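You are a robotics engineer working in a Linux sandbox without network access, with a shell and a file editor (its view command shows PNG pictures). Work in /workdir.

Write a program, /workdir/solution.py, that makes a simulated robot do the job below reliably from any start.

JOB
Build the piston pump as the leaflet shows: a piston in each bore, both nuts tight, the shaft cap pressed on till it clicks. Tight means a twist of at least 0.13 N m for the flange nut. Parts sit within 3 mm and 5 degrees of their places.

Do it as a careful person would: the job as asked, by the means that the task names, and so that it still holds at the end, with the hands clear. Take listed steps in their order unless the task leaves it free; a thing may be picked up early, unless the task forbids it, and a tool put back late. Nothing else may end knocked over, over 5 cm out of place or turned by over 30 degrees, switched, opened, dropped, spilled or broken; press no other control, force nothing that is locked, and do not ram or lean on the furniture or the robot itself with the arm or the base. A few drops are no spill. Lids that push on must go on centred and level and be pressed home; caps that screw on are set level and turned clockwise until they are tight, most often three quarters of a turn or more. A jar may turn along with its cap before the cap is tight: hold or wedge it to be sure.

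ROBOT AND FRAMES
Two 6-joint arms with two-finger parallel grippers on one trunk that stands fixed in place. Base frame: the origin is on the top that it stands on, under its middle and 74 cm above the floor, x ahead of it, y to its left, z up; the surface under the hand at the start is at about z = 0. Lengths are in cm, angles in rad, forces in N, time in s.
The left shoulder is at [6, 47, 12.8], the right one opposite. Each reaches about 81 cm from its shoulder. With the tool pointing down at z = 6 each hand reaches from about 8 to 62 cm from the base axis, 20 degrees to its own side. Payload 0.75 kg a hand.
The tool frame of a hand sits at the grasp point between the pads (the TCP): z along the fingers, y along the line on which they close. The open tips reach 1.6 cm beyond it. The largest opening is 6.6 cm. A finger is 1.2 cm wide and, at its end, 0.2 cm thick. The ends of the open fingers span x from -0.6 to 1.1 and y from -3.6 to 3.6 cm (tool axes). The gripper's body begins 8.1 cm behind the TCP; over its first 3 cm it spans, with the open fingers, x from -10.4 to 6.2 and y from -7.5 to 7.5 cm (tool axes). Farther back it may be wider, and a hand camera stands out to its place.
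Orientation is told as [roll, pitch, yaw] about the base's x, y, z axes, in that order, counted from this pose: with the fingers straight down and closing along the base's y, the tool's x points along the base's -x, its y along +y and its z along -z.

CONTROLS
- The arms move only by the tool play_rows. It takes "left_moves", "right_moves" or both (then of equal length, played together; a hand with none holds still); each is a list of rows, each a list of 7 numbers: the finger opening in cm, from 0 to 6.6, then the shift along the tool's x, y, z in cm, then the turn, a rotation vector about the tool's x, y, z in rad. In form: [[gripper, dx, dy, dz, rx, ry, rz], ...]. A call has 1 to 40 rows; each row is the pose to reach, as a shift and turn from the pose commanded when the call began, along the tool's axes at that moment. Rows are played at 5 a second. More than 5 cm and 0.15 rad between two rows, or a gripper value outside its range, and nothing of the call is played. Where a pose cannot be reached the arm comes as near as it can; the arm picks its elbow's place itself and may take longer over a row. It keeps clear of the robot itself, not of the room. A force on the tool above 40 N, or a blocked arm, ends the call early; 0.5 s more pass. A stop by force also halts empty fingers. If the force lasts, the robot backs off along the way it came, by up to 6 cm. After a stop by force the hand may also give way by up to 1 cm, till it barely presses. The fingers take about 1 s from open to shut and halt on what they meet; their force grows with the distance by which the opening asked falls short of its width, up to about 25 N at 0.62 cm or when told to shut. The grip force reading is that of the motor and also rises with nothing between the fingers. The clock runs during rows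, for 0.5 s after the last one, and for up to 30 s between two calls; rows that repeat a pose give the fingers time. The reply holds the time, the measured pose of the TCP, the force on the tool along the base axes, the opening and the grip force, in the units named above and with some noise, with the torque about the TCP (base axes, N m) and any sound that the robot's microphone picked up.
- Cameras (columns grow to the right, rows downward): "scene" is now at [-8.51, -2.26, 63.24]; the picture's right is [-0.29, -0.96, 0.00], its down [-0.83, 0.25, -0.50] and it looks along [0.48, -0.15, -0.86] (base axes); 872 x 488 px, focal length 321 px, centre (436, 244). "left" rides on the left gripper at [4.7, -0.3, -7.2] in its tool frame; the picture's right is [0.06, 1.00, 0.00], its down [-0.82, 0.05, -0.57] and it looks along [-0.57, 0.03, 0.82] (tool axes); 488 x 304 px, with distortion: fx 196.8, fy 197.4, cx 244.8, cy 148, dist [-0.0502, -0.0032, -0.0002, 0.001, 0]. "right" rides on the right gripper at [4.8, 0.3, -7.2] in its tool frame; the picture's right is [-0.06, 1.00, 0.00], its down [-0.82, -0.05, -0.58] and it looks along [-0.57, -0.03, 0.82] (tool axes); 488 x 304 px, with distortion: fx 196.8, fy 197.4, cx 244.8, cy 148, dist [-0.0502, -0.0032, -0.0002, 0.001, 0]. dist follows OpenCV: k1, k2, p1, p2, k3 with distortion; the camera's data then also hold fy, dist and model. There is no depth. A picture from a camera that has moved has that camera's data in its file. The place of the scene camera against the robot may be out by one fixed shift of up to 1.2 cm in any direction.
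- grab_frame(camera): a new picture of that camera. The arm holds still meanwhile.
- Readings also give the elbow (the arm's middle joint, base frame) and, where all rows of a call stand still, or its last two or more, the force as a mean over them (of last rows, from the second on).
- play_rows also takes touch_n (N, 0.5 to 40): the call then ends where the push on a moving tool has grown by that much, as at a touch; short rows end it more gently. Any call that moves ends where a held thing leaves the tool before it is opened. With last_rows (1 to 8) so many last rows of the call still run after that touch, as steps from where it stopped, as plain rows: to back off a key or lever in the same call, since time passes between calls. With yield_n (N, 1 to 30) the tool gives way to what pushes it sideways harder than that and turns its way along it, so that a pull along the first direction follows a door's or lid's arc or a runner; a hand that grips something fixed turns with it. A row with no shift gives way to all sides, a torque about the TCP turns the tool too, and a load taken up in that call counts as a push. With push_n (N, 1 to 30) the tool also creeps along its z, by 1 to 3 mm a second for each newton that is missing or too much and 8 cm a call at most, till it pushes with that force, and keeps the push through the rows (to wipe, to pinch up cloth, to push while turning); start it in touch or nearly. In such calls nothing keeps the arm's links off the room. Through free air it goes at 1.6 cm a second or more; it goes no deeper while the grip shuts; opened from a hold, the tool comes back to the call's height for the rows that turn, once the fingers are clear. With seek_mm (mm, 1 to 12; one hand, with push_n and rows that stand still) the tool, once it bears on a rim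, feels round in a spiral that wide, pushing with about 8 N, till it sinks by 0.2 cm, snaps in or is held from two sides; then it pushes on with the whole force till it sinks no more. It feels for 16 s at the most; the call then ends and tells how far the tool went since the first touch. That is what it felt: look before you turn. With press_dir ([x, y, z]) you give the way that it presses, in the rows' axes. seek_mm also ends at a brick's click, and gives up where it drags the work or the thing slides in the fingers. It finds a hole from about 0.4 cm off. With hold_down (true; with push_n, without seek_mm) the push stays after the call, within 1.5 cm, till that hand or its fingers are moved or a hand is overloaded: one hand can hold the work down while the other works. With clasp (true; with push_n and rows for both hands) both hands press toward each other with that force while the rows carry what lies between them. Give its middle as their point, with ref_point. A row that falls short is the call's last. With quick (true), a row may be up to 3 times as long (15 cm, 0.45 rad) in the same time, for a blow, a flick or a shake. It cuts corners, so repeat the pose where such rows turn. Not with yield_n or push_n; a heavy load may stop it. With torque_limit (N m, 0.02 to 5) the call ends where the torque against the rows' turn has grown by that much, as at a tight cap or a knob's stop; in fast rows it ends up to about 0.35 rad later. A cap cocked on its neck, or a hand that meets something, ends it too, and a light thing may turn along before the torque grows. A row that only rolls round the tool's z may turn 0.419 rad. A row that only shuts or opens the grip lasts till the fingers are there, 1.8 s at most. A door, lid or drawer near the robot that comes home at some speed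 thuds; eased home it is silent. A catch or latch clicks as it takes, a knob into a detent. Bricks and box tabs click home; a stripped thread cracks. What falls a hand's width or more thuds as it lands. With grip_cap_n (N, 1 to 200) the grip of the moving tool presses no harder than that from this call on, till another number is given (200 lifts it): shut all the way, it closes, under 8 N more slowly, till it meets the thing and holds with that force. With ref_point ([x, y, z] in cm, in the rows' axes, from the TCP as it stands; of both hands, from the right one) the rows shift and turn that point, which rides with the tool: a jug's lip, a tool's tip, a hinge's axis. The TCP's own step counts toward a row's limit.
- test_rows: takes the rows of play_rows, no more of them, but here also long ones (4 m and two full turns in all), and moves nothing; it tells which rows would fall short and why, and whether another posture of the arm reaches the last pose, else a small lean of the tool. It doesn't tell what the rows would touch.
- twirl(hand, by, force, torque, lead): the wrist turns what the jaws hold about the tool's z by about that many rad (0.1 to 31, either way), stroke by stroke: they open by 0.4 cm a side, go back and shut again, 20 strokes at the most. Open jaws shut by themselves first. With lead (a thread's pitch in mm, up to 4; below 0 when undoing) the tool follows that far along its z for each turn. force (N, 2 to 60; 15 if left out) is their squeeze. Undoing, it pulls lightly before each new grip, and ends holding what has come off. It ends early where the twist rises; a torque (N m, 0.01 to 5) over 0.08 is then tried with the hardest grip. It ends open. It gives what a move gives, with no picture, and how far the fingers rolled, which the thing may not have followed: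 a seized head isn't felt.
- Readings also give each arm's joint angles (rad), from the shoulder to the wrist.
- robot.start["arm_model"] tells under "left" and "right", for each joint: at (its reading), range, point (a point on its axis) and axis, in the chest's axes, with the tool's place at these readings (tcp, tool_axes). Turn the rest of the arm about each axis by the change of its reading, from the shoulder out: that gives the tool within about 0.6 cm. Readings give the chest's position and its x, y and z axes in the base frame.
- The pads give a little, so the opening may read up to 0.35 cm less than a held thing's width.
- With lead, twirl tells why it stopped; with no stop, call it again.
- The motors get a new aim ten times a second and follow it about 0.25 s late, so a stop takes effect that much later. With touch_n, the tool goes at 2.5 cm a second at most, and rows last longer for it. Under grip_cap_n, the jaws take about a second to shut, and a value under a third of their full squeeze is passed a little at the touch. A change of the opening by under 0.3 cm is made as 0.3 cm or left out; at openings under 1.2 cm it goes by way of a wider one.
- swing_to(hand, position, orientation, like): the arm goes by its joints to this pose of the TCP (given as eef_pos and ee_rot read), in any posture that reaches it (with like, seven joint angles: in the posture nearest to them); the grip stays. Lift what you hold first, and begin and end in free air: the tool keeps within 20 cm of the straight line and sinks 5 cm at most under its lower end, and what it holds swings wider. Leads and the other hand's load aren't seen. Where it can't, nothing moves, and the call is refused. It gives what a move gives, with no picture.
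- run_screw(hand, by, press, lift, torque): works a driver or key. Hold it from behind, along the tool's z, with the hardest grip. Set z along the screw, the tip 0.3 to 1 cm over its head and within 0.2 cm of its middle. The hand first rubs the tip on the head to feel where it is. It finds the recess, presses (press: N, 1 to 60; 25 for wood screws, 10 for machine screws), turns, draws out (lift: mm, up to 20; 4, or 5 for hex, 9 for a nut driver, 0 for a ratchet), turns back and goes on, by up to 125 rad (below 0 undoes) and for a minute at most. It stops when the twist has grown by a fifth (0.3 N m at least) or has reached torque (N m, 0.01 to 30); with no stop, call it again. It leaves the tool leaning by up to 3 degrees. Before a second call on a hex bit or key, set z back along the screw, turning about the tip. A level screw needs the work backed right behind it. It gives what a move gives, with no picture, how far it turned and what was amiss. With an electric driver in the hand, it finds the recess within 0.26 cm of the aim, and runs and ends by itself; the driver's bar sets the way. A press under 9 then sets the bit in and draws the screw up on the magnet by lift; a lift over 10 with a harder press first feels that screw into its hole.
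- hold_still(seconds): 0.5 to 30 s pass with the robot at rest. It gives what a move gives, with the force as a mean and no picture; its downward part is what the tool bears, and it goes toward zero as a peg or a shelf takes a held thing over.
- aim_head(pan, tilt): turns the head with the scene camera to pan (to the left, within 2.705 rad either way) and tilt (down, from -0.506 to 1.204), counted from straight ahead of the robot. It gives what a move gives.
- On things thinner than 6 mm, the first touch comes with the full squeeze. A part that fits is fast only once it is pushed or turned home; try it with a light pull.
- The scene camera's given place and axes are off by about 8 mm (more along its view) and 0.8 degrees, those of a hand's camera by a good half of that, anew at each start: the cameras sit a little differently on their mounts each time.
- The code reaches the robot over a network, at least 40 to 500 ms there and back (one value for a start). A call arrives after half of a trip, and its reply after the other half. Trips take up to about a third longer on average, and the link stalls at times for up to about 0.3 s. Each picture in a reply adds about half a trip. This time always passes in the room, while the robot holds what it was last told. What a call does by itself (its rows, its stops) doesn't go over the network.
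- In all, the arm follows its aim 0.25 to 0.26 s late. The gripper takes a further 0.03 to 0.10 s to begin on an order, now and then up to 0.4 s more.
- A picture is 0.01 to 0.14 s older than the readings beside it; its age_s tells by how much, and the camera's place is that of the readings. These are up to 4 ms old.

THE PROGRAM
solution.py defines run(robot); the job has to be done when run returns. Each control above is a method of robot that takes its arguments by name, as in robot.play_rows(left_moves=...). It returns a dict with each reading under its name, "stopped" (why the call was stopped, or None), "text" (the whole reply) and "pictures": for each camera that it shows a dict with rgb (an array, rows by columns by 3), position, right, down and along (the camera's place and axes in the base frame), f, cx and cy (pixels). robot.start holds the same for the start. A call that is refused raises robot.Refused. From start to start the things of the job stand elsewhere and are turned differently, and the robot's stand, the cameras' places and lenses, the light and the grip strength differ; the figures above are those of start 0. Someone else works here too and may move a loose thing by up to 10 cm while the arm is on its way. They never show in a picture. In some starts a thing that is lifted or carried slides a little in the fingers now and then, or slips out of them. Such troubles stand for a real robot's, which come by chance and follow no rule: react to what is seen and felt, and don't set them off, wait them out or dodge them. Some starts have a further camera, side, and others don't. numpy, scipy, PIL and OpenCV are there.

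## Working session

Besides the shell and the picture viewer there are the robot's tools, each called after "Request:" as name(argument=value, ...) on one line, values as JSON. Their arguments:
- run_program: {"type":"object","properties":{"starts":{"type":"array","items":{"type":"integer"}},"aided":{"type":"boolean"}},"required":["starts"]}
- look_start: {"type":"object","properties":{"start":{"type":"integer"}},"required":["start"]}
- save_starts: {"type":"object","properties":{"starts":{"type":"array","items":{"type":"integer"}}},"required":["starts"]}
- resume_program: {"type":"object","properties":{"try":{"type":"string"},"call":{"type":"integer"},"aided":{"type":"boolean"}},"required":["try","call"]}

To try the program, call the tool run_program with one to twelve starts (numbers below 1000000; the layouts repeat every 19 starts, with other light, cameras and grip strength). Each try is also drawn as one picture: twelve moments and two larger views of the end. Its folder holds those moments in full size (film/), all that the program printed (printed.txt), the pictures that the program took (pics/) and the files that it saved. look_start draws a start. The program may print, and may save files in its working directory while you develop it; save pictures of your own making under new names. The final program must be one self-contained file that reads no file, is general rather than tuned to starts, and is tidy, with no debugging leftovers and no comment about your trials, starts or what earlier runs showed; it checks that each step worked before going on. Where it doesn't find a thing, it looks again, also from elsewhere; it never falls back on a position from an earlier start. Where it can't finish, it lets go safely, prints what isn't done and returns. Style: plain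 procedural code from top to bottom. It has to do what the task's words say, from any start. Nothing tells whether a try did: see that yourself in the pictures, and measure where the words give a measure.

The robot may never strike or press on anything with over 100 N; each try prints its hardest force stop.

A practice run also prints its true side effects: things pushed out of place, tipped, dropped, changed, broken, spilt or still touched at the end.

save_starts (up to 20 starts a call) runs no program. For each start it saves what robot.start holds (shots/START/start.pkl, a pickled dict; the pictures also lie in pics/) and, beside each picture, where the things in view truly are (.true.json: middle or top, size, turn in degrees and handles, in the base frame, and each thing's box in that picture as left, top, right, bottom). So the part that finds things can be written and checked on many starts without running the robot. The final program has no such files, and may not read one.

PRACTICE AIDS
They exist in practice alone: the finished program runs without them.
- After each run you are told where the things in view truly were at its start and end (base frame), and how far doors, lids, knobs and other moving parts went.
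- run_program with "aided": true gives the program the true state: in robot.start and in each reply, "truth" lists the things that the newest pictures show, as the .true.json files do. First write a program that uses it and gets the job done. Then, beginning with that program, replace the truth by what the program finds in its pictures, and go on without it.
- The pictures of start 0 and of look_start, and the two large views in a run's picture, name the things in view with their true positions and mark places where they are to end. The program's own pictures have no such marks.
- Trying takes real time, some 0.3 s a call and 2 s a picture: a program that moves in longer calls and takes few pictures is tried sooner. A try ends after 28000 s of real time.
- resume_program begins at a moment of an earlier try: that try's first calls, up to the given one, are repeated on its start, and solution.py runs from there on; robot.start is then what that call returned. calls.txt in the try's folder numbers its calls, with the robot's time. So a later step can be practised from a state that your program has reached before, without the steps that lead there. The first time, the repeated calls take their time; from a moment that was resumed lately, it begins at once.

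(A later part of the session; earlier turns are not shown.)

```bash
cd /workdir/dev; cat src/e_plan.py
```

```text
# ---------------------------------------------------------------- planning grips and ways

TIP = np.array([0.37, 0, 1.63])
TILTS = (0, 0.15, 0.3, 0.45, 0.6)
FAR_TILTS = (*TILTS, 0.75, 0.9)
NEAR_TILTS = (0, 0.15, -0.15, -0.3, 0.3, -0.45)
RIGHTING_TILTS = (-0.7, 0.85, -0.85, 1.0)
SPINS = np.arange(ROUND) * TURN / ROUND
SAFE_HEIGHT = 12.5


def hull_points(opening):
    """Points all over the gripper, in the tool's frame."""
    points = [grid(np.linspace(-3, 3, 5), np.linspace(-7.5, 7.5, 13), (-8.1, -11)),
              grid((-10.8, -8, -5.5), (-2.5, 0, 2.5), (-10.2, -12.5, -15)), grid((6.6, 4), (-1.5, 1.5), (-7.2, -10)),
              grid((-3, 3), (-3, 3), (-14, -17, -20, -23))]
    for back in (0, 0.5, 1, 1.7, 2.5, 3.3, 4.2, 5.2, 6.2, 7.4, 8.6):
        across = np.linspace(max(-0.122 - 0.366 * back, -2.5), 0.875 + 0.197 * back, 3 + int(back / 2))
        for side in (1, -1):
            points.append(grid(across, side * (opening / 2 + np.array([0.1 * back, 0.21 + 0.44 * back])), (TIP[2] - back,)))
    return np.vstack(points)


def held_points(hand):
    name = ARMS[hand]['held']
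    return moved(BODIES[name]['pose'], edges_of(name, np.array([99, 0, 0]))[::3, :3])


def obstacles(without=()):
    """The solids of all things that stand in the room, with the table and the robot's own column and feet."""
    names = [name for name in BODIES if name not in without and BODIES[name]['parent'] not in HANDS]
    fixed = solid([(0, 0, 1, 0)]) + rod(5.5, 0, 3) + rod(3.5, 0, 70, -1)
    for arm in ARMS.values():
        fixed += rod(10.5, 0, 5, *arm['shoulder'][:2]) + rod(7.5, 0, 17, *arm['shoulder'][:2])
    return np.concatenate([pieces_of(fixed, 'solid'), solids_of(names, np.eye(4))])


def clearance(points, solids):
    middle = points.mean(0)
    near = (solids[..., :3] @ middle - solids[..., 3]).max(1) < norm(points - middle, axis=1).max() + 4
    solids = solids[near].astype(np.float32)
    gaps = points.astype(np.float32) @ solids[..., :3].reshape(-1, 3).T - solids[..., 3].ravel()
    return gaps.reshape(len(points), -1, FACES).max(2).min(initial=4)


def arm_clearance(hand, q):
    """How far the forearm stays from the leaflet, the only thing that is tall enough to be in its way."""
    if 'leaflet' not in BODIES:
        return 4
    points = links(hand, q)[1]
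    return clearance(np.linspace(points[2], points[3], 8), solids_of(['leaflet'], np.eye(4)) + (0, 0, 0, 3))


def is_lying(pose):
    return lean_of(pose) > 1


def grip_on(name, source, spin, tilt):
    """The tool's pose in the frame of the part that it grips. The fingertips stay off the table."""
    pinch, depth = part_of(name).pinch, part_of(name).depth
    if is_lying(source):
        depth = 0.4
    elif source[2, 3] < 1 or not BODIES[name]['parent']:
        depth = min(depth, pinch - 0.08)
    if kind_of(name) == 'nut':
        spin, pinch = spin + TURN / 12, pinch + 0.3 * abs(tilt) * (not is_lying(source))
    return tool_pose((0, 0, pinch), spin, tilt) @ frame((0, 0, depth) - TIP)


def crowding(hand, tool):
    """By how many cm the hand is nearer to its own shoulder than the robot allows. Its wide side needs more room, and
    low down so do fingers that point outward."""
    outward = np.array([*polar(1, bearing_from(hand, tool[:3, 3])), 0])
    wide, pointing, low = abs(outward @ tool[:3, 1]), outward @ tool[:3, 2], np.clip((9 - tool[2, 3]) / 5, 0, 1)
    needed = 12.8 + 3.7 * wide + low * (1.5 + 1.6 * wide + max(22 * pointing, 5.5 * pointing))
    return max(0, needed - range_from(hand, tool[:3, 3]))


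def awkwardness(hand, tool, rise, points, solids, slant=0.1):
    """The cost of working at a pose and straight above it: infinite if it is out of reach, if something is in the way or
    if the jaws slant too much. A pose at which something has just gone wrong costs more."""
    postures = [motor_angles(hand, raised(tool, height)) for height in (0, rise)]
    if not all(in_range(q, 0.06) for q in postures) or abs(tool[2, 1]) > slant:
        return np.inf
    gap = min(clearance(moved(raised(tool, height), points), solids) for height in (0, rise / 2, rise))
    cramped = clearance(moved(tool, points[points[:, 2] < -2]), solids)
    if gap < -0.05 or min(arm_clearance(hand, q) for q in postures) < 0.5:
        return np.inf
    failures = sum(norm(twist(inv(tool) @ other) * (0.1, 0.1, 0.1, 1, 1, 1)) < 0.4 for other in STATE['shunned'])
    return (4 * max(0, 0.5 - gap) + 2 * max(0, 1.5 - cramped) + 3 * max(0, 1.0 - postures[1][2]) + 6 * crowding(hand, tool)
            + 0.15 * postures[0][5] ** 2 + 0.3 * abs(postures[0][3]) + 1.5 * failures)


def strain(name, hand, tool):
    """By how many cm a heavy part is too far out for the shoulder to raise it with ease."""
    return max(0, range_from(hand, moved(tool, np.array([0, 0, -11]))) - 52) * (name in ('barrel', 'housing'))


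def easiest(choices, rise, opening, without, slant=0.1):
    """Of several lists of tool poses, the one that is easiest for one of the hands, with that hand."""
    solids, points = obstacles(without), hull_points(opening)
    costs = [(max(awkwardness(hand, tool, rise, points, solids, slant) + 8 * abs(tool[2, 1]) for tool in tools)
              + 4 * lean_of(tools[0] @ POINTING_DOWN) + 0.5 * (hand != STATE['busy']), hand, tools)
             for hand in HANDS for tools in choices]
    cost, hand, tools = min(costs, key=lambda choice: choice[0])
    if cost == np.inf:
        raise Stuck(f'the {without[0]} is out of reach')
    return hand, tools


def plan_move(name, source, seat):
    """The best way to take a part from a pose to a seat: the cost, the hand, the grip and the part's turn on the seat."""
    part, goal, rise = part_of(name), raised(seat_pose(seat), seat.release), headroom(name, seat) - seat.release + 2.6
    solids, points = obstacles([name]), hull_points(part.opening)
    lift = max(4, part.height - part.pinch + 3.3)
    turns = np.subtract.outer(np.arange(ROUND), np.arange(ROUND)) % (ROUND // part.symmetry)
    # A nut is best held by its flats, and the housing so that its ears do not hide the base from the camera.
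    likings = {'nut': np.where(np.arange(ROUND) % 7, 2.5, 0), 'housing': 0.8 * np.abs(np.cos(SPINS))}
    liking = likings.get(None if is_lying(source) else kind_of(name), 0 * SPINS)
    best = np.inf, None, None, None
    near = min(range_from(hand, source[:3, 3]) for hand in HANDS) < 18
    for tilt in RIGHTING_TILTS if is_lying(source) else NEAR_TILTS if near else TILTS if seat.carrier else FAR_TILTS:
        for hand in HANDS if best[0] > 2 * abs(tilt) else ():
            grips = [grip_on(name, source, spin, tilt) for spin in SPINS]
            taking = liking + [awkwardness(hand, source @ grip, lift, points, solids) + 0.4 * strain(name, hand, source @ grip)
                               for grip in grips]
            if min(taking) < best[0]:
                putting = [awkwardness(hand, goal @ grip, rise, points, solids) + 0.3 * strain(name, hand, goal @ grip) ** 2
                           if strain(name, hand, goal @ grip) < 3.5 else np.inf for grip in grips]
                costs = np.where((turns == 0) | (kind_of(name) == 'nut'), np.add.outer(taking, putting), np.inf) + 2 * abs(tilt)
                take, put = np.unravel_index(costs.argmin(), costs.shape)
                if costs[take, put] < best[0]:
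                    best = costs[take, put], hand, grips[take], upright(yaw=SPINS[put] - SPINS[take])
    return best


def within_reach(hand, tool):
    """Joint angles for a pose; where it is too far or too high, with the fingers tilted away from the shoulder."""
    across = np.array([*polar(1, bearing_from(hand, tool[:3, 3]) - TURN / 4), 0])
    for tilt in np.arange(0, 1.2, 0.05):
        q = motor_angles(hand, frame(tool[:3, 3], across * tilt) @ frame(-tool[:3, 3]) @ tool)
        if in_range(q, 0.08):
            break
    return np.clip(q, LOWEST + 0.08, HIGHEST - 0.08)


def through(postures):
    legs = [np.linspace(a, b, 2 + int(np.abs(b - a).max() / 0.04))[1:] for a, b in zip(postures, postures[1:])]
    return np.vstack([postures[0], *legs])


def way_to(hand, tool):
    """The lowest way to a pose that is clear of everything. A long way also passes over all that may have been moved."""
    arm = ARMS[hand]
    points, solids = hull_points(max(arm['opening'], arm['width'])), obstacles()
    if arm['held']:
        points = np.vstack([points, held_points(hand)])
    ends = pose_of(hand), tool
    lowest = 0 if norm((ends[0] - tool)[:2, 3]) < 5 else SAFE_HEIGHT + moved(tool, np.zeros(3))[2] - moved(tool, points)[:, 2].min()
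    ways = []
    for height in [lowest] + [height for height in (12, 16, 20, 25, 31, 38, 45) if height > lowest]:
        for pull in (0, 0.35):
            vias = []
            for end in ends:
                inward = (arm['shoulder'] - end[:3, 3]) * (1, 1, 0) * pull * (range_from(hand, end[:3, 3]) > 34)
                high = raised(end, max(0, height - end[2, 3]))
                vias.append([within_reach(hand, high), within_reach(hand, frame(inward) @ high)])
            path = through([arm['q'], *vias[0], *vias[1][::-1], within_reach(hand, tool)])
            tools = [true_tool(hand, q) for q in path]
            away = [min(norm(pose[:3, 3] - end[:3, 3]) for end in ends) for pose in tools]
            spare = min(min(clearance(moved(pose, points), solids), arm_clearance(hand, q)) - min(2.0, 0.3 * distance)
                        for pose, q, distance in zip(tools, path, away))
            if spare > 0:
                return path
            ways.append((spare, path))
    return max(ways, key=lambda way: way[0])[1]


def travel(hand, tool):
    """Goes from one pose in free air to another, after the other arm has made room."""
    arm, other = ARMS[hand], HANDS[hand == 'left']
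    if STATE['busy'] == other:
        park(other)
    STATE['busy'] = hand
    for _ in range(3):
        get_in_step(hand)
        path = way_to(hand, tool)
        follow(hand, timed(hand, path, 3.0))
        short = norm((true_tool(hand, path[-1]) - pose_of(hand))[:3, 3])
        if short < 1.8:
            return
        arm['in step'] = False
        slide(hand, raised(pose_of(hand), 2))
    if short > 5:
        raise Stuck(f'the {hand} arm is blocked')


def heave(hand):
    """Raises a part that is too heavy for the shoulder so far out: the elbow lifts it and the wrist draws it in first."""
    arm = ARMS[hand]
    for _ in range(24):
        q = arm['command'].copy()
        q[[1, 2, 4]] = arm['q'][1] - 0.09, max(0.35, 1.75 - 1.6 * arm['q'][1]), min(q[4] + 0.22, 2.08)
        send(hand, np.linspace(arm['command'], q, 5)[1:])
        if arm['q'][1] < 0.55:
            break
    arm['in step'] = False


def park(hand):
    travel(hand, tool_pose(ARMS[hand]['shoulder'] * (1, 1, 0) + (26, 0, 36), 0))
    STATE['busy'] = None


# ---------------------------------------------------------------- fine moves
# Small moves stick and jerk. A dive from above, with shoulder, elbow and wrist all sliding, misses its aim by much the
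# same amount each time, so the miss is learned and trimmed away. After a dive the arm creeps on downward, smoothly.

def miss(hand, goal, point):
    """How far a point that rides with the tool is from where the goal would have it."""
    return moved(goal, point) - moved(pose_of(hand), point)


def lift_angles(hand, q, point):
    """The change of the joints that lifts a point of the tool straight up by 1 cm."""
    tool, points, axes = links(hand, q)
    motion = np.cross(axes, moved(tool, point) - points)
    change = np.array([0, -0.6, -1, 0, 0, 0])
    change[[0, 4]] = np.linalg.solve(motion[[0, 4], :2].T, -(change @ motion)[:2])
    return change / (change @ motion)[2]


def use_trim(hand, *place):
    """Goes on with the trim that was learned at this place."""
    arm = ARMS[hand]
    arm['trim'] = arm['trims'].setdefault(place, {'angles': np.zeros(6), 'dives': 0})
    arm['trim']['dives'] = min(arm['trim']['dives'], 2)


def dive(hand, goal, point, height=2.2, learn=True):
    """Comes down onto a pose from this height above it."""
    get_in_step(hand)
    arm, end = ARMS[hand], motor_angles(hand, goal)
    trim, lift = arm['trim'], lift_angles(hand, end, point)
    way = np.where(np.abs(lift) > 0.001, np.sign(lift), 0).astype(int)
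    up, down = leads(hand, end)[[1 + way, 1 - way], np.arange(6)] + trim['angles']
    top = end + height * lift
    rising = timed(hand, straight(hand, pose_of(hand), true_tool(hand, top)), 1.3)
    falling = np.linspace(top, end, 2 + int(max(1, height / 0.8)))
    send(hand, [*(rising + up), top + up, *(falling + down)])
    if learn and arm['in step']:
        trim['dives'] += 1
        trim['angles'] = np.clip(trim['angles'] + (end - arm['q']) / min(trim['dives'], 3), -0.03, 0.03)


def line_up(hand, goal, point, tolerance, height=2.2):
    """Dives onto a pose again and again until a point of the tool is where it should be."""
    for attempt in range(7):
        dive(hand, goal, point, height)
        if norm(miss(hand, goal, point) * (1, 1, 0.5)) < tolerance * (1 + attempt / 5):
            return True
    return False


def lower(hand, goal, speed=0.6):
    """Goes on straight down to a pose."""
    return follow(hand, timed(hand, straight(hand, pose_of(hand), goal), speed), ARMS[hand]['trim']['angles'])


def push_down(hand, goal, point, overshoot):
    """Goes down to a pose in steps and makes up for the arm's lag. The soft arm pushes with some 9 N for each cm that
    it is asked to go beyond what stops it, so the overshoot limits the force. Gives the height that is left."""
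    aside, lag, stalls, height, clicks = np.zeros(3), 0, 0, -miss(hand, goal, point)[2], STATE['clicks']
    for _ in range(30):
        wanted = max(0, height - 0.8)
        depth = min(overshoot, height - wanted + lag)
        reply = lower(hand, frame(aside) @ raised(goal, height - depth), 0.4)
        off = miss(hand, goal, point)
        gained, height = height + off[2], -off[2]
        stalls = stalls + 1 if gained < 0.05 else 0
        if height < 0.03 or stalls and depth == overshoot or stalls > 2 and height < 0.3:
            break
        if reply['stopped'] or STATE['clicks'] > clicks:
            break
        aside = np.clip(aside + 0.6 * off * (gained > 0.1), -0.3, 0.3) * (1, 1, 0)
        lag = np.clip(lag + 0.6 * (height - wanted) + 0.2 * (wanted == 0), 0, overshoot)
    return height


def sway(hand, width):
    """Swings the arm this far to either side, so that a ring which bears lightly on a rim can find its way in."""
    arm = ARMS[hand]
    swing = (width / range_from(hand, pose_of(hand)[:3, 3]) + LEAD[1, 0]) * np.eye(6)[0]
    send(hand, [arm['command'] + share * swing for share in np.interp(np.arange(1, 23), (0, 5, 15, 22), (0, 1, -1, 0.4))])


def wait(seconds):
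    return note(STATE['robot'].hold_still(seconds=seconds))
```

```bash
cd /workdir/dev; cat src/f_search.py
```

```text
# ---------------------------------------------------------------- looking round

# Places to look from: distance from the shoulder, and angle toward the middle.
LOOKOUTS = ((24, 15), (24, 55), (24, 90), (40, 62), (42, 38), (42, 14))
MORE_LOOKOUTS = ((38, 85), (30, 115), (30, -20), (52, 55), (54, 25))
HIGH = 36
FLAT = (0.3, 0.3, 0.05, 0.015, 0.015, 0.1)
LEANING = (0.4, 0.4, 0.8, 0.15, 0.15, 0.1)
LEANS = {'valve plate': (0, 0.35, 0.7), 'retainer': (0, 0.35, 0.7), 'thrust plate': (0, 0.35, 0.7),
         'piston': (1.51, 1.2), 'shaft': (TURN / 4, 1.3)}


def lookout(hand, distance, degrees):
    shoulder = ARMS[hand]['shoulder']
    heading = -np.sign(shoulder[1]) * np.radians(degrees)
    position = (*shoulder[:2] + polar(min(distance, 42), heading), HIGH)
    return tool_pose(position, heading, np.clip((distance - 30) / 45, 0, 0.55))


def look_at(point, height, turn=0.0):
    """Takes a picture of a place from about this high over it, with the hand that has the better view."""
    solids, points, choices = obstacles(), hull_points(OPEN), []
    for hand in HANDS:
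        heading = bearing_from(hand, point) + turn
        for back, tilt, more in grid(np.arange(-3, 37, 3), TILTS, (0, 8)):
            tool = tool_pose(point + (*polar(-back, heading), height + more), heading, tilt)
            _, down, ahead = moved(inv(tool @ MOUNTS[hand]), point)
            cost = 0.1 * np.hypot(down, ahead) + 4 * abs(np.arctan2(down, ahead) + 0.2) + tilt + 0.4 * (hand != STATE['busy'])
            if not choices or cost < min(choices, key=lambda choice: choice[0])[0]:
                choices.append((cost + awkwardness(hand, tool, 0, points, solids), hand, tool))
    _, hand, tool = min(choices, key=lambda choice: choice[0])
    ARMS[hand]['opening'] = OPEN
    travel(hand, tool)
    return look(hand)


def views_of_leads(names, tried):
    """Closer pictures of the places where something like these things was seen, while the things are missing."""
    while True:
        leads = [(merit, name, *point) for merit, name, point in STATE['leads']
                 if name in names and name not in BODIES and not is_near(point, tried, 5) and not is_taken(point, name)]
        if not leads or len(tried) > 11:
            return
        _, name, *point = max(leads)
        tried.append(np.array(point))
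        yield look_at(tried[-1], 24 if name in PAINTED else 16)


def views_round(point, names):
    """Pictures of a place and its surroundings, and then of all the table."""
    tried = []
    for offset in ((0, 0), (9, 0), (-9, 0), (0, 12), (0, -12)) if point is not None else ():
        yield look_at(point * (1, 1, 0) + (*offset, 0), 24)
        yield from views_of_leads(names, tried)
    for hand in sorted(HANDS, key=lambda hand: hand != STATE['busy']):
        for place in MORE_LOOKOUTS + LOOKOUTS:
            yield from views_of_leads(names, tried)
            travel(hand, lookout(hand, *place))
            yield look(hand)


def unexplained(view, height):
    """The view without the edges of known things, and without all that stands higher than this or hides it."""
    size, eye = view['valid'].shape, pose_of(view['camera'])[:3, 3]
    points = on_plane(view, np.mgrid[1.5:size[0]:4, 1.5:size[1]:4][::-1].reshape(2, -1).T, height)
    solids = np.concatenate([obstacles()[1:], solids_of([view['hand'] + ' fingers'], np.eye(4))])
    free = in_work_area(points) & (norm((points - eye)[:, :2], axis=1) < 1.3 * eye[2])
    free &= ~np.concatenate([hidden(some, eye, solids, 0, 0.1) for some in np.array_split(points, 8)])
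    mask = cv2.resize(free.reshape(-1, int(np.ceil((size[1] - 1.5) / 4))).astype(np.uint8), size[::-1])
    for name in filter(shape_of, BODIES):
        edges, pose = visible_edges(view, name)[0], relative(name, view['camera'])[0]
        dashes = np.stack([project(view, moved(pose, edges[:, :3] + reach * edges[:, 3:])) for reach in (-0.45, 0.45)], 1)
        cv2.polylines(mask, dashes.round().astype(np.int32), False, 0, 3)
    return {**view, 'fields': {0: view['fields'][0] * mask[..., None]}}


def corners_of(name):
    return np.vstack(pieces_of(shape_of_kind(name), 'edge'))[:, :3]


def leaning(name, lean):
    """A part's pose when it leans this much with its middle over the origin, and the edges that it then shows from above."""
    pose = frame(rotation=(0, lean, 0)) @ upright(z=-part_of(name).height / 2)
    place_body(name, None, pose, np.zeros(6))
    eye = moved(inv(pose), np.array([0, 0, 50]))
    edges, own = edges_of(name, eye), solids_of([name], pose)
    drop_body(name)
    pose = raised(pose, -moved(pose, corners_of(name))[:, 2].min())
    edges = edges[~hidden(edges[:, :3], eye, own, 0.08, -0.01)]
    edges = carried(pose, edges if lean > 1 else circles_of(edges))
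    edges = edges[np.abs(edges[:, 5]) < 0.8]
    gaps, spread = norm(edges[:, None, :2] - edges[:, :2], axis=2), [0]
    while len(spread) < 45 and gaps[spread].min(0).max() > 0.2:
        spread.append(gaps[spread].min(0).argmax())
    return pose, edges[spread]


def yellowness(colours):
    return (colours[..., 0] - colours[..., 2]) / (colours[..., 0] + colours[..., 2] + 20)


def piston_colours(view, pose, spots):
    """From 0 to 1: how clearly the picture shows a white streak that ends in a brass head at each spot."""
    marks = moved(pose, np.vstack([grid((0,), (0, -1, 1), (0.4, 1.2, 2.0, 2.8)), (0, 0, 3.8), (0, 0, 4.4)]))
    image = cv2.GaussianBlur(view['image'], (0, 0), 1.0)
    colours = np.concatenate([sample(image, project(view, seen_at(view, marks, some))) for some in np.array_split(spots, 1 + len(spots) // 9000)])
    white = colours[:, :12].min(2).reshape(-1, 3, 4)
    streak = np.clip((white[:, 0] - white[:, 1:].max(1)) / 45, -1, 1).mean(1)
    return np.clip(streak, 0, 1) * np.clip(yellowness(colours[:, 12:]).mean(1) / 0.42, 0, 1) ** 2


def facing(view, lean, spots):
    """From 0 to 1: how well a leaning part would face the camera at each spot. Seen edge on, any line would do for it."""
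    foot, top = seen_at(view, np.array([(0, 0, 0), about_y(lean * (lean < 1))[:, 2]]), spots).transpose(1, 0, 2)
    return np.clip(((foot - top) * foot).sum(1) / norm(foot, axis=1) * 5 - 2.8, 0, 1)


def fallen_guesses(view, name, near=None):
    """Poses in which a part may have come to rest, the likeliest first."""
    found = []
    for heights in ((0, 1.2), (3, 4)):
        bare = unexplained(view, heights[-1] + 0.7)
        busy = cv2.blur((norm(bare['fields'][0], axis=2) > 0.7).astype(np.float32), (19, 19))[::2, ::2] > 0.12
        for lean in LEANS.get(kind_of(name), (0, 0.4, TURN / 4)):
            pose, edges = leaning(name, lean)
            yaws = np.arange(0, TURN, TURN / (28 if lean > 1 else 10)) if lean else [0]
            for height in heights:
                points = on_plane(view, 2 * np.argwhere(busy)[:, ::-1], height + edges[:, 2].mean()) - (0, 0, edges[:, 2].mean())
                points = points if near is None else points[norm((points - near)[:, :2], axis=1) < 3.5]
                if not len(points):
                    continue
                spots = np.c_[np.repeat(points, len(yaws), 0), np.tile(yaws, len(points))]
                likeness = piston_colours(view, pose, spots) if kind_of(name) == 'piston' else facing(view, lean, spots)
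                spots, likeness = spots[likeness > 0.2], likeness[likeness > 0.2]
                scores = agreement(bare, edges, spots, 1.0) * np.sqrt(likeness)
                for _ in range(4):
                    if scores.max(initial=0) > 0.12:
                        spot = spots[scores.argmax()]
                        found.append((scores.max() - 0.02 * height - 0.05 * abs(np.sin(2 * lean)), upright(*spot) @ pose))
                        scores[norm(spots[:, :2] - spot[:2], axis=1) < 1.5] = 0
    return sorted(found, key=lambda guess: -guess[0])


def middle_of(name, pose):
    return moved(pose, np.array([0, 0, part_of(name).height / 2]))


def about_middle(name, doubt):
    pose = pose_of(name)
    return about(inv(pose) @ frame(middle_of(name, pose)), doubt)


def enter_fallen(name, pose, doubt):
    place_body(name, None, pose, np.full(6, 1e-3))
    loosen(name, about_middle(name, doubt))
    loosen(name, (0, 0, 0, 0, 0, 0.1 * (part_of(name).symmetry < ROUND)))


def could_rest(name, pose):
    """Whether a fitted pose is near the seat that it was tried on, or else on something and not inside it."""
    if BODIES[name]['parent']:
        return abs((pose - pose_of(name))[2, 3]) < 0.7
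    return -0.35 < clearance(moved(pose, corners_of(name)), obstacles([name])) < 0.7


def choose_place(view, name, places, least):
    """Enters a part that is missing at the likeliest of some places, if the picture shows it at any of them.
    Each place is a function that enters the part, with its arguments and a weight."""
    best, bar, before = None, 7, evidence(view)
    for weight, place, *arguments in places:
        place(name, *arguments)
        found = best_fit(view, name)
        if found['merit'] > least and found['share'] > 0.25:
            score = weight * (evidence_with(view, name, found) - before)
            if score > bar and could_rest(name, pose_of(view['camera']) @ found['pose']):
                best, bar = (place, arguments, found), score + 2
        drop_body(name)
    if best:
        place, arguments, found = best
        place(name, *arguments)
        take_in(name, view['camera'], found['pose'], found['cov'])
    return best is not None


def splines(view, end):
    """How much one end of the lying shaft (-1 its foot, 1 its top) looks splined: more streaky than the plain part next
    to it, and with another gleam."""
    pose = inv(camera_of(view)) @ pose_of('shaft')
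    across = np.cross(pose[:3, 2], middle_of('shaft', pose))
    offsets = np.outer(np.linspace(-0.6, 0.6, 13), across / norm(across))
    outer, inner = (sample(view['image'].mean(2), project(view, moved(pose, axis)[:, None] + offsets)).mean(0)
                    for axis in (grid((0,), (0,), 5.4 + end * reach + np.linspace(-0.4, 0.4, 5)) for reach in (3.7, 1.9)))
    step = min(np.abs(outer[2:-2] - inner[k:k + 9]).mean() for k in range(5))
    return step + 2 * (np.abs(np.diff(outer, 2)).mean() - np.abs(np.diff(inner, 2)).mean())


def orient_shaft(views):
    if sum(splines(view, 1) - splines(view, -1) for view in views) > 0:
        enter_fallen('shaft', pose_of('shaft') @ frame((0, 0, 10.8), (np.pi, 0, 0)), FLAT)


def find_fallen(view, name, point):
    """Enters a part that lies near a point in a close picture: flat on what is under it, or else leaning anyhow."""
    edges = np.vstack(pieces_of(shape_of_kind(name), 'edge'))
    edges, guesses, flat, askew = edges[edges[:, 2] > 0], fallen_guesses(view, name, point), [], []
    for score, pose in guesses[:10]:
        spun = [pose @ upright(yaw=spin) for spin in np.arange(0, TURN / part_of(name).symmetry, 0.08)]
        pose = max(spun, key=lambda turned: agreement(view, carried(turned, edges), np.zeros((1, 4)), 1.0)[0])
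        if score > 0.6 * guesses[0][0]:
            askew.append((0.7 if kind_of(name) in SLIM else 0.9, enter_fallen, pose, LEANING))
            if abs(np.sin(2 * lean_of(pose))) < 0.2 and abs(clearance(moved(pose, corners_of(name)), obstacles())) < 0.3:
                flat.append((1, enter_fallen, pose, FLAT))
    return choose_place(view, name, flat + askew, 0.42)


def hunt(view, name, tried):
    """Looks for a part that has fallen. It counts as found when two close pictures from different sides agree."""
    for score, pose in fallen_guesses(view, name)[:20]:
        point = middle_of(name, pose)
        if score > 0.25 and not is_near(point, tried, 3):
            tried.append(point)
            views = []
            for turn in (0, 0.9, -0.9):
                views.append(look_at(point, 8, turn))
                survey(views[-1])
                if name in BODIES and track(views[-1], name, about_middle(name, FLAT if kind_of(name) in SLIM else LEANING)):
                    if name == 'shaft':
                        orient_shaft(views)
                    return True
                lose(name)
                if not find_fallen(views[-1], name, point):
                    break
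    lose(name)
    return False


def shows_brass(view, seat):
    """In outline, the head of a piston that is home hardly differs from its empty hole. In colour it does."""
    head = moved(relative(seat.carrier, view['camera'])[0] @ seat.pose, grid((-0.25, 0.25), (-0.25, 0.25), (4.7,)))
    colours = sample(view['image'], project(view, head)[None])[0]
    return yellowness(colours).min() > 0.15 and colours[:, 0].min() > 80


def find_on_seat(view, name, seat, home=False):
    """Looks for a part that is home or, unless it must be, at any height on the way there. Near the top it may lean."""
    if name in BODIES:
        lose(name)
    refit_round(view, seat)
    top = seat.gate - 0.3
    places = [(1, place_body, seat.carrier, seat.pose, SEATED)]
    for height in () if home else np.linspace(0, top, 1 + int(np.ceil(top)))[1:]:
        places.append((0.8, place_body, seat.carrier, raised(seat.pose, height), GUIDED if seat.release and height < top else PERCHED))
    if not choose_place(view, name, places, 0.4) and kind_of(name) == 'piston' and shows_brass(view, seat):
        place_body(name, seat.carrier, seat.pose, SEATED)
    return name in BODIES


def rack_of(name):
    return next((rack for rack, parts in RACKS.items() if name in parts), None)


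def vacancies(name):
    """The places on a part's rack that are made for its kind and are not known to be taken."""
    rack = rack_of(name)
    taken = [BODIES[other]['pose'][:3, 3] for other in children(rack)]
    return [frame(position) for other, position in RACKS[rack].items()
            if kind_of(other) == kind_of(name) and not is_near(np.array(position), taken, 1)]


def find(name, seat=None):
    """Finds a thing that is missing: one that was not seen yet, was moved, or has fallen."""
    rack, last, tried = rack_of(name), STATE['last_seen'].get(name), []
    if seat and last is not None and is_near(last, [seat_pose(seat)[:3, 3]], 5):
        top = seat_pose(seat)[:3, 3] + (0, 0, part_of(name).height)
        if any(find_on_seat(look_at(top, seat.gate + 4, turn), name, seat) for turn in (0, 0.8)):
            return
    for view in views_round(last, (name, rack)):
        survey(view)
        if name in BODIES:
            return
        if rack in BODIES and choose_place(view, name, [(1, place_body, rack, pose, IN_RACK) for pose in vacancies(name)], 0.55):
            return
        if (rack in BODIES or name not in (*STATE['stock'], *PAINTED)) and hunt(view, name, tried):
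            STATE['stock'].discard(name)
            return
    raise Stuck(f'the {name} was not found')


def look_round():
    """Finds the base, the racks, the loose parts and the leaflet."""
    views = []
    for hand in HANDS:
        fit(view_of(hand, STATE['robot'].start['pictures'][hand]), hand + ' fingers')
        start = pose_of(hand)
        rising = [within_reach(hand, raised(start, height)) for height in np.linspace(0, max(1, HIGH - start[2, 3]), 6)[1:]]
        follow(hand, timed(hand, through([ARMS[hand]['q'], *rising, motor_angles(hand, lookout(hand, 26, 0))]), 3.0))
        get_in_step(hand)
    for hand in HANDS:
        for place in LOOKOUTS:
            follow(hand, timed(hand, through([ARMS[hand]['q'], motor_angles(hand, lookout(hand, *place))]), 3.0))
            views.append(look(hand))
            survey(views[-1])
        follow(hand, timed(hand, through([ARMS[hand]['q'], motor_angles(hand, lookout(hand, 26, 0))]), 3.0))
    if 'base' not in BODIES:
        find('base')
        views.append(look_at(pose_of('base')[:3, 3], 30))
    face_base(views)
    find_leaflet(views)
    for name in LANDMARKS:
        if name not in BODIES:
            find(name)
```

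```bash
cd /workdir/dev; cat src/g_work.py
```

```text
# ---------------------------------------------------------------- taking and putting

IN_GRIP = np.array([0.05, 0.03, 0.06, 0.012, 0.03, 0.015])
SAGGED = (0.03, 0.03, 0.6, 0.005, 0.005, 0.005)
SLID = (0.03, 0.03, 2.0, 0.01, 0.01, 0.01)
SLIPPED = (0.3, 0.03, 0.5, 0.02, 0.2, 0.06)
IN_PLACE = np.array([0.05, 0.05, 0.03, 0.008, 0.008, 0.03])
ASKEW = (0.25, 0.25, 0.4, 0.08, 0.08, 0.1)
PLAY = {'shaft': (0.5, 0.5, 1, 2.5, 2.5, 1), 'piston': (1.5, 1.5, 2, 8, 8, 0.1), 'nut': (1, 1, 2, 3, 3, 3)}
# How far a part is pushed past what stops it. A harder push would turn the thin plates in the fingers.
OVERSHOOT = {'valve plate': 0.7, 'thrust plate': 0.7, 'piston': 1.15, 'bearing': 2.6, 'nut': 0.8, 'cap': 2.0}
SOCKETS = {'piston rack': 1.8, 'shaft rack': 2.8}
# Where to aim, try after try, ahead and aside of a seat: the camera tells least well how far ahead a part is.
RETRIES = ((0, 0), (-0.1, 0), (0.1, 0), (0, 0.1), (0, -0.1), (-0.2, 0), (0.2, 0))
# A place for a part: what carries it, its pose on that, the height over it at which it meets the first rim, and the
# height at which it is let go if it is then pressed or screwed home.
Seat = namedtuple('Seat', 'carrier pose gate release', defaults=[0])


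def resting_pose(name):
    pose = pose_of(name)
    return pose if lean_of(pose) > 0.12 else levelled(pose)


def seat_pose(seat):
    return levelled(pose_of(seat.carrier)) @ seat.pose


def off_seat(name, seat):
    return inv(seat.pose) @ relative(name, seat.carrier)[0]


def on_pump(name):
    return name in BODIES and BODIES[name]['parent'] in ('base', 'barrel')


def refit_round(view, seat):
    """Fits what carries a seat, and on the pump also the parts that guide the next ones."""
    if seat.carrier in RACKS:
        track(view, seat.carrier, NUDGED)
    else:
        guides = 'retainer' if on_pump('retainer') else 'collar', 'barrel', 'shaft', 'housing'
        for name in ('base', *filter(on_pump, guides)):
            fit(view, name, 0.5)


def loosen_pump():
    for name in filter(on_pump, ('retainer', 'barrel', 'shaft')):
        loosen(name, IN_PLACE * (0.5, 0.5, 0, 0.5, 0.5, 2 if name == 'retainer' else 0.5))


def check_place(hand, name):
    """Makes sure that a part still stands where it was seen."""
    view, parent = look(hand), BODIES[name]['parent']
    fit(view, hand + ' fingers')
    if parent in RACKS and visible_edges(view, parent)[1] > 0.2 and not track(view, parent, NUDGED):
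        raise Mishap(parent)
    if not track(view, name, NUDGED * (0.4 if parent else 1)) and not has_toppled(name):
        raise Mishap(name)


def check_hold(name, share, seat=None):
    """Sees how a part sits in the fingers, and where it is against its seat."""
    view, pose = look(BODIES[name]['parent']), pose_of(name)
    if seat:
        refit_round(view, seat)
    pads = inv(BODIES[name]['pose']) @ frame(TIP - (0, 0, part_of(name).depth))
    loosen(name, about(pads, IN_GRIP * share))
    shifts = [about(inv(pose) @ frame(pose[:3, 3]), SAGGED), about(pads, SLIPPED)]
    return track(view, name, *shifts, *[SLID] * (name == 'shaft'))


def take(name, hand, grip):
    arm, part = ARMS[hand], part_of(name)

    def above(height):
        return raised(resting_pose(name) @ grip, height)
    clear = 1.3 if is_lying(pose_of(name)) else part.height - part.pinch + part.depth
    arm['opening'], STATE['aimed'] = part.opening, above(0)
    # A tilted hand has to stand back to see the part.
    height, pointing = max(clear + 3.2, SAFE_HEIGHT - moved(above(0), TIP)[2]), above(0)[:3, 2]
    back = max(0, height / -pointing[2] - 4 / (norm(pointing[:2]) + 1e-6)) * (above(0)[2, 0] < 0)
    travel(hand, frame(pointing * (-back, -back, 0)) @ above(height))
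    check_place(hand, name)
    if back:
        travel(hand, above(clear + 3.2))
    use_trim(hand, 'take', BODIES[name]['parent'] or name)
    dive(hand, above(clear + 1.0), TIP)
    check_place(hand, name)
    line_up(hand, above(0.08), TIP, 0.11, max(2.2, clear + 1))
    set_grip(hand, 0)
    if abs(arm['width'] + 0.1 - part.width) > 0.33:
        raise Mishap(name)
    held = inv(pose_of(hand)) @ pose_of(name)
    place_body(name, hand, frame((0, -moved(held, np.array([0, 0, part.pinch]))[1], 0)) @ held, np.zeros(6))
    arm['held'] = name
    STATE['stock'].discard(name)
    if strain(name, hand, pose_of(hand)) > 2.5:
        heave(hand)
    else:
        slide(hand, raised(pose_of(hand), 4.0), 1.0)
    check_hold(name, 1)


def aim(name, seat, height):
    """The tool's pose that holds a part this high over its seat, in line with what guides it there."""
    pose = raised(seat_pose(seat), height)
    if seat.carrier == 'barrel' and on_pump('shaft'):
        shaft = pose_of('shaft')
        pose[:2, 3] = (shaft[:3, 3] + shaft[:3, 2] * min(10.8, pose[2, 3] - shaft[2, 3]))[:2]
    elif seat.carrier == 'barrel' and name == 'retainer':
        pose[:2, 3] = pose_of('collar')[:2, 3]
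    elif seat.carrier == 'barrel' and kind_of(name) == 'piston':
        holes = moved(pose_of('retainer'), np.array([(*polar(BORE_CIRCLE, k * TURN / 7), 0.4) for k in range(7)]))
        pose[:2, 3] += 0.7 * (holes[norm(holes - pose[:3, 3], axis=1).argmin()] - pose[:3, 3])[:2]
    return pose @ inv(BODIES[name]['pose'])


def foot_of(name):
    return BODIES[name]['pose'][:3, 3]


def retainer_tilt(name):
    """The retainer rocks on its collar under the lightest touch, so its tilt tells when a piston bears on it."""
    view, cov = look(BODIES[name]['parent']), STATE['cov'].copy()
    x, y = relative(name, 'retainer')[0][:2, 3]
    pivot = upright(yaw=np.arctan2(y, x)) @ upright(1.49)
    loosen('retainer', about(pivot, (0.04, 0.04, 0.005, 0.02, 0.1, 0.03)))
    found = best_fit(view, 'retainer')
    STATE['cov'] = cov
    if found['merit'] < 0.4:
        return 1.0
    return twist(inv(relative('retainer', view['camera'])[0] @ pivot) @ found['pose'] @ pivot)[4]


def stand_piston(name, seat):
    """Sets a piston's foot into the mouth of its hole. The arm's own creep does the last millimetres."""
    hand, goal = BODIES[name]['parent'], aim(name, seat, seat.release)
    outward = np.array([*polar(0.2, bearing_from(hand, goal[:3, 3])), 1])
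    line_up(hand, frame(0.3 * outward) @ goal, foot_of(name), 0.055)
    for _ in range(10):
        height = -miss(hand, goal, foot_of(name))[2]
        if height < -0.06 or height < 0.14 and retainer_tilt(name) > 0.03:
            break
        wait(np.clip((height - 0.1) * 20, 1, 4))


def has_entered(name, seat, lean):
    """Whether a part is on its seat, or far enough in to be pressed or screwed home."""
    off = off_seat(name, seat)
    return norm(off[:2, 3]) < 0.4 and off[2, 3] < max(seat.release + 0.33, seat.gate - 0.55 if seat.release else 0) and lean_of(off) < lean


def insert(name, seat):
    """Lines a part up over the first rim on its way, dives through it and goes on down."""
    hand, bottom, gripped = BODIES[name]['parent'], max(seat.release, 0.1), BODIES[name]['pose']
    # The arm gives way forward under load. That frees a ring that was aimed short, and jams one that went too far.
    short = 0 if kind_of(name) == 'piston' else 0.035
    for attempt, (ahead, aside) in enumerate(RETRIES):
        offset = frame(about_z(bearing_from(hand, pose_of(name)[:3, 3])) @ (ahead - short, aside, 0))
        line_up(hand, offset @ aim(name, seat, seat.gate + 0.3), foot_of(name), 0.07 if seat.gate else 0.3)
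        dive(hand, offset @ aim(name, seat, max(seat.gate - 0.6, bottom - 0.05)), foot_of(name), learn=False)
        if off_seat(name, seat)[2, 3] > bottom + 0.1 and name == 'retainer':
            sway(hand, 0.16)
        elif off_seat(name, seat)[2, 3] > bottom + 0.1:
            overshoot = OVERSHOOT.get(kind_of(name), 1.2) * (1 + 0.08 * attempt)
            push_down(hand, offset @ aim(name, seat, bottom), foot_of(name), overshoot)
        sure = check_hold(name, 0.5) or off_seat(name, seat)[2, 3] < bottom + 0.2
        if sure and has_entered(name, seat, 0.15):
            return
        slide(hand, raised(pose_of(hand), seat.gate + 1.2 - off_seat(name, seat)[2, 3]), 1.0)
        get_in_step(hand)
        loosen_pump()
        if not check_hold(name, 1, seat) or lean_of(inv(gripped) @ BODIES[name]['pose']) > 0.3:
            break
    raise Mishap(name)


def let_go(hand, opening, rise):
    ARMS[hand]['held'] = None
    set_grip(hand, opening)
    slide(hand, raised(pose_of(hand), rise), 1.0)


def headroom(name, seat):
    """How high over its seat a part has to come in: the housing passes over the whole shaft."""
    return 12.4 if name == 'housing' and seat.carrier else seat.gate


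def check_rest(hand, name, seat):
    """Sees how a part has come to rest."""
    view = look(hand)
    if seat.carrier:
        fit(view, 'base' if on_pump(name) else seat.carrier, 0.5)
    seen = track(view, name, ASKEW)
    refit_round(view, seat)
    return seen and off_seat(name, seat)[2, 3] > -0.5


def put(name, seat):
    hand, entry = BODIES[name]['parent'], headroom(name, seat)
    STATE['aimed'] = None
    travel(hand, aim(name, seat, entry + 3.0))
    check_hold(name, 0.25, seat)
    STATE['aimed'] = aim(name, seat, seat.release)
    use_trim(hand, 'put', kind_of(name), seat.carrier)
    dive(hand, aim(name, seat, entry + 0.9), foot_of(name))
    check_hold(name, 0 if kind_of(name) == 'piston' else 0.25, seat)
    if entry > seat.gate:
        lower(hand, aim(name, seat, seat.gate + 1.0), 0.6)
        check_hold(name, 0.25, seat)
    if kind_of(name) == 'piston' and seat.release > seat.gate - 0.5:
        stand_piston(name, seat)
    else:
        insert(name, seat)
    height = max(seat.release, off_seat(name, seat)[2, 3] - 0.15) if seat.release else 0
    doubt = IN_PLACE * PLAY.get(kind_of(name), 1) if seat.carrier else (0.3, 0.3, 0.02, 0.002, 0.002, 0.05)
    place_body(name, seat.carrier, raised(seat.pose, height), doubt)
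    part = part_of(name)
    let_go(hand, part.opening, part.height - part.pinch + 3)
    loosen_pump()
    seen = seat.release or check_rest(hand, name, seat)
    if entry - height > 4.5:
        slide(hand, raised(pose_of(hand), entry - height - 2), 1.0)
    if not seen:
        raise Mishap(name)


def carry(name, seat):
    """Takes a part to a seat with one hand, if one can reach both. Tells whether it could."""
    cost, hand, grip, turn = plan_move(name, resting_pose(name), seat)
    if cost < np.inf:
        take(name, hand, grip)
        put(name, seat._replace(pose=seat.pose @ turn))
    return cost < np.inf


def free_spots(name):
    """Poses on the table with room round them. Those that are roomy and near to both arms come first."""
    solids, corners, spots = obstacles([name])[1:], corners_of(name)[::3], []
    for position in grid(np.arange(14, 57, 3), np.arange(-42, 43, 3), (0,)):
        for yaw in (0, TURN / 4) if part_of(name).symmetry == 2 else (0,):
            spot = upright(*position, yaw)
            room = clearance(moved(spot, corners), solids)
            if norm(position) > 20 and room > 1.5:
                spots.append((max(range_from(hand, position) for hand in HANDS) - 4 * room, spot))
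    return [spot for _, spot in sorted(spots, key=lambda spot: spot[0])]


def hand_over(name, seat):
    """Stands a part on the table, at the place from which it is taken on to its seat most easily. Tells whether it could."""
    ways = []
    for spot in free_spots(name):
        cost = plan_move(name, resting_pose(name), Seat(None, spot, 0))[0]
        cost += plan_move(name, spot, seat)[0] if cost < np.inf else 0
        ways += [(cost, spot)] if cost < np.inf else []
        if len(ways) == 6:
            break
    return bool(ways) and carry(name, Seat(None, min(ways, key=lambda way: way[0])[1], 0))


def stand_up(name, seat):
    """Stands a part up that has toppled: a slim one in its socket, any other on the table.
    Where it lies too awkwardly for that, it is first laid down in the open."""
    rack, source = rack_of(name), pose_of(name)
    if kind_of(name) not in SLIM and hand_over(name, seat):
        lose(name)
    elif kind_of(name) not in SLIM or rack not in BODIES or not carry(name, Seat(rack, vacancies(name)[0], SOCKETS[rack])):
        tools = [[source @ grip_on(name, source, spin, tilt)] for spin in SPINS for tilt in (-1.9, -1.6, -1.3, 1.3, 1.6, 1.9)]
        hand, (tool,) = easiest(tools, 4, part_of(name).opening, [name])
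        take(name, hand, inv(source) @ tool)
        recover(name)


def set_down(hand):
    """Sets what a hand holds on the table, as upright as the arm can hold it."""
    name, here = ARMS[hand]['held'], pose_of(hand)[:3, 3]
    solids, points = obstacles([name]), np.vstack([hull_points(ARMS[hand]['width'] + 1), held_points(hand)])
    tools = [tool_pose(spot[:3, 3], bearing_from(hand, spot[:3, 3]), tilt)
             for spot in free_spots(name)[::2] for tilt in (*FAR_TILTS, -0.3, -0.6, -0.8)]
    tools = [raised(tool, 0.1 - moved(tool, points)[:, 2].min()) for tool in tools]
    tool = min(tools, key=lambda tool: awkwardness(hand, tool, 3, points, solids) + 0.03 * norm(tool[:3, 3] - here)
               + 6 * lean_of(tool @ BODIES[name]['pose']))
    travel(hand, raised(tool, 4))
    use_trim(hand, 'set down')
    push_down(hand, tool, TIP, 0.7)


def recover(name):
    """Gets the hand clear after a mishap, and forgets the thing that it happened to."""
    hand = STATE['busy']
    if STATE['aimed'] is not None:
        STATE['shunned'], STATE['aimed'] = STATE['shunned'] + [STATE['aimed']], None
    if ARMS[hand]['held'] and not has_let_slip(hand):
        try:
            set_down(hand)
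        except Mishap:
            pass
    lose(name)
    if name in STATE['stock'] and rack_of(name):
        STATE['stock'].discard(name)
        lose(rack_of(name))
    let_go(hand, max(ARMS[hand]['opening'], min(OPEN, ARMS[hand]['width'] + 1.2)), 4.0)
    loosen_pump()


def is_seated(name, seat):
    turned = name in ('valve plate', 'retainer') and abs(wrapped(yaw_of(off_seat(name, seat)), TURN / part_of(name).symmetry)) > 0.08
    return on_pump(name) and not turned and has_entered(name, seat, 0.2 if kind_of(name) == 'piston' else 0.09)


def install(name, seat):
    """Brings a part to its seat, from wherever it is or gets to."""
    STATE['shunned'] = []
    for _ in range(10):
        try:
            if name not in BODIES:
                find(name, seat)
            if is_seated(name, seat):
                return
            if is_lying(pose_of(name)):
                stand_up(name, seat)
            elif not carry(name, seat) and not hand_over(name, seat):
                raise Stuck(f'the {name} is out of reach')
        except Mishap as mishap:
            recover(mishap.args[0])
    raise Stuck(f'the {name} does not stay in place')
```

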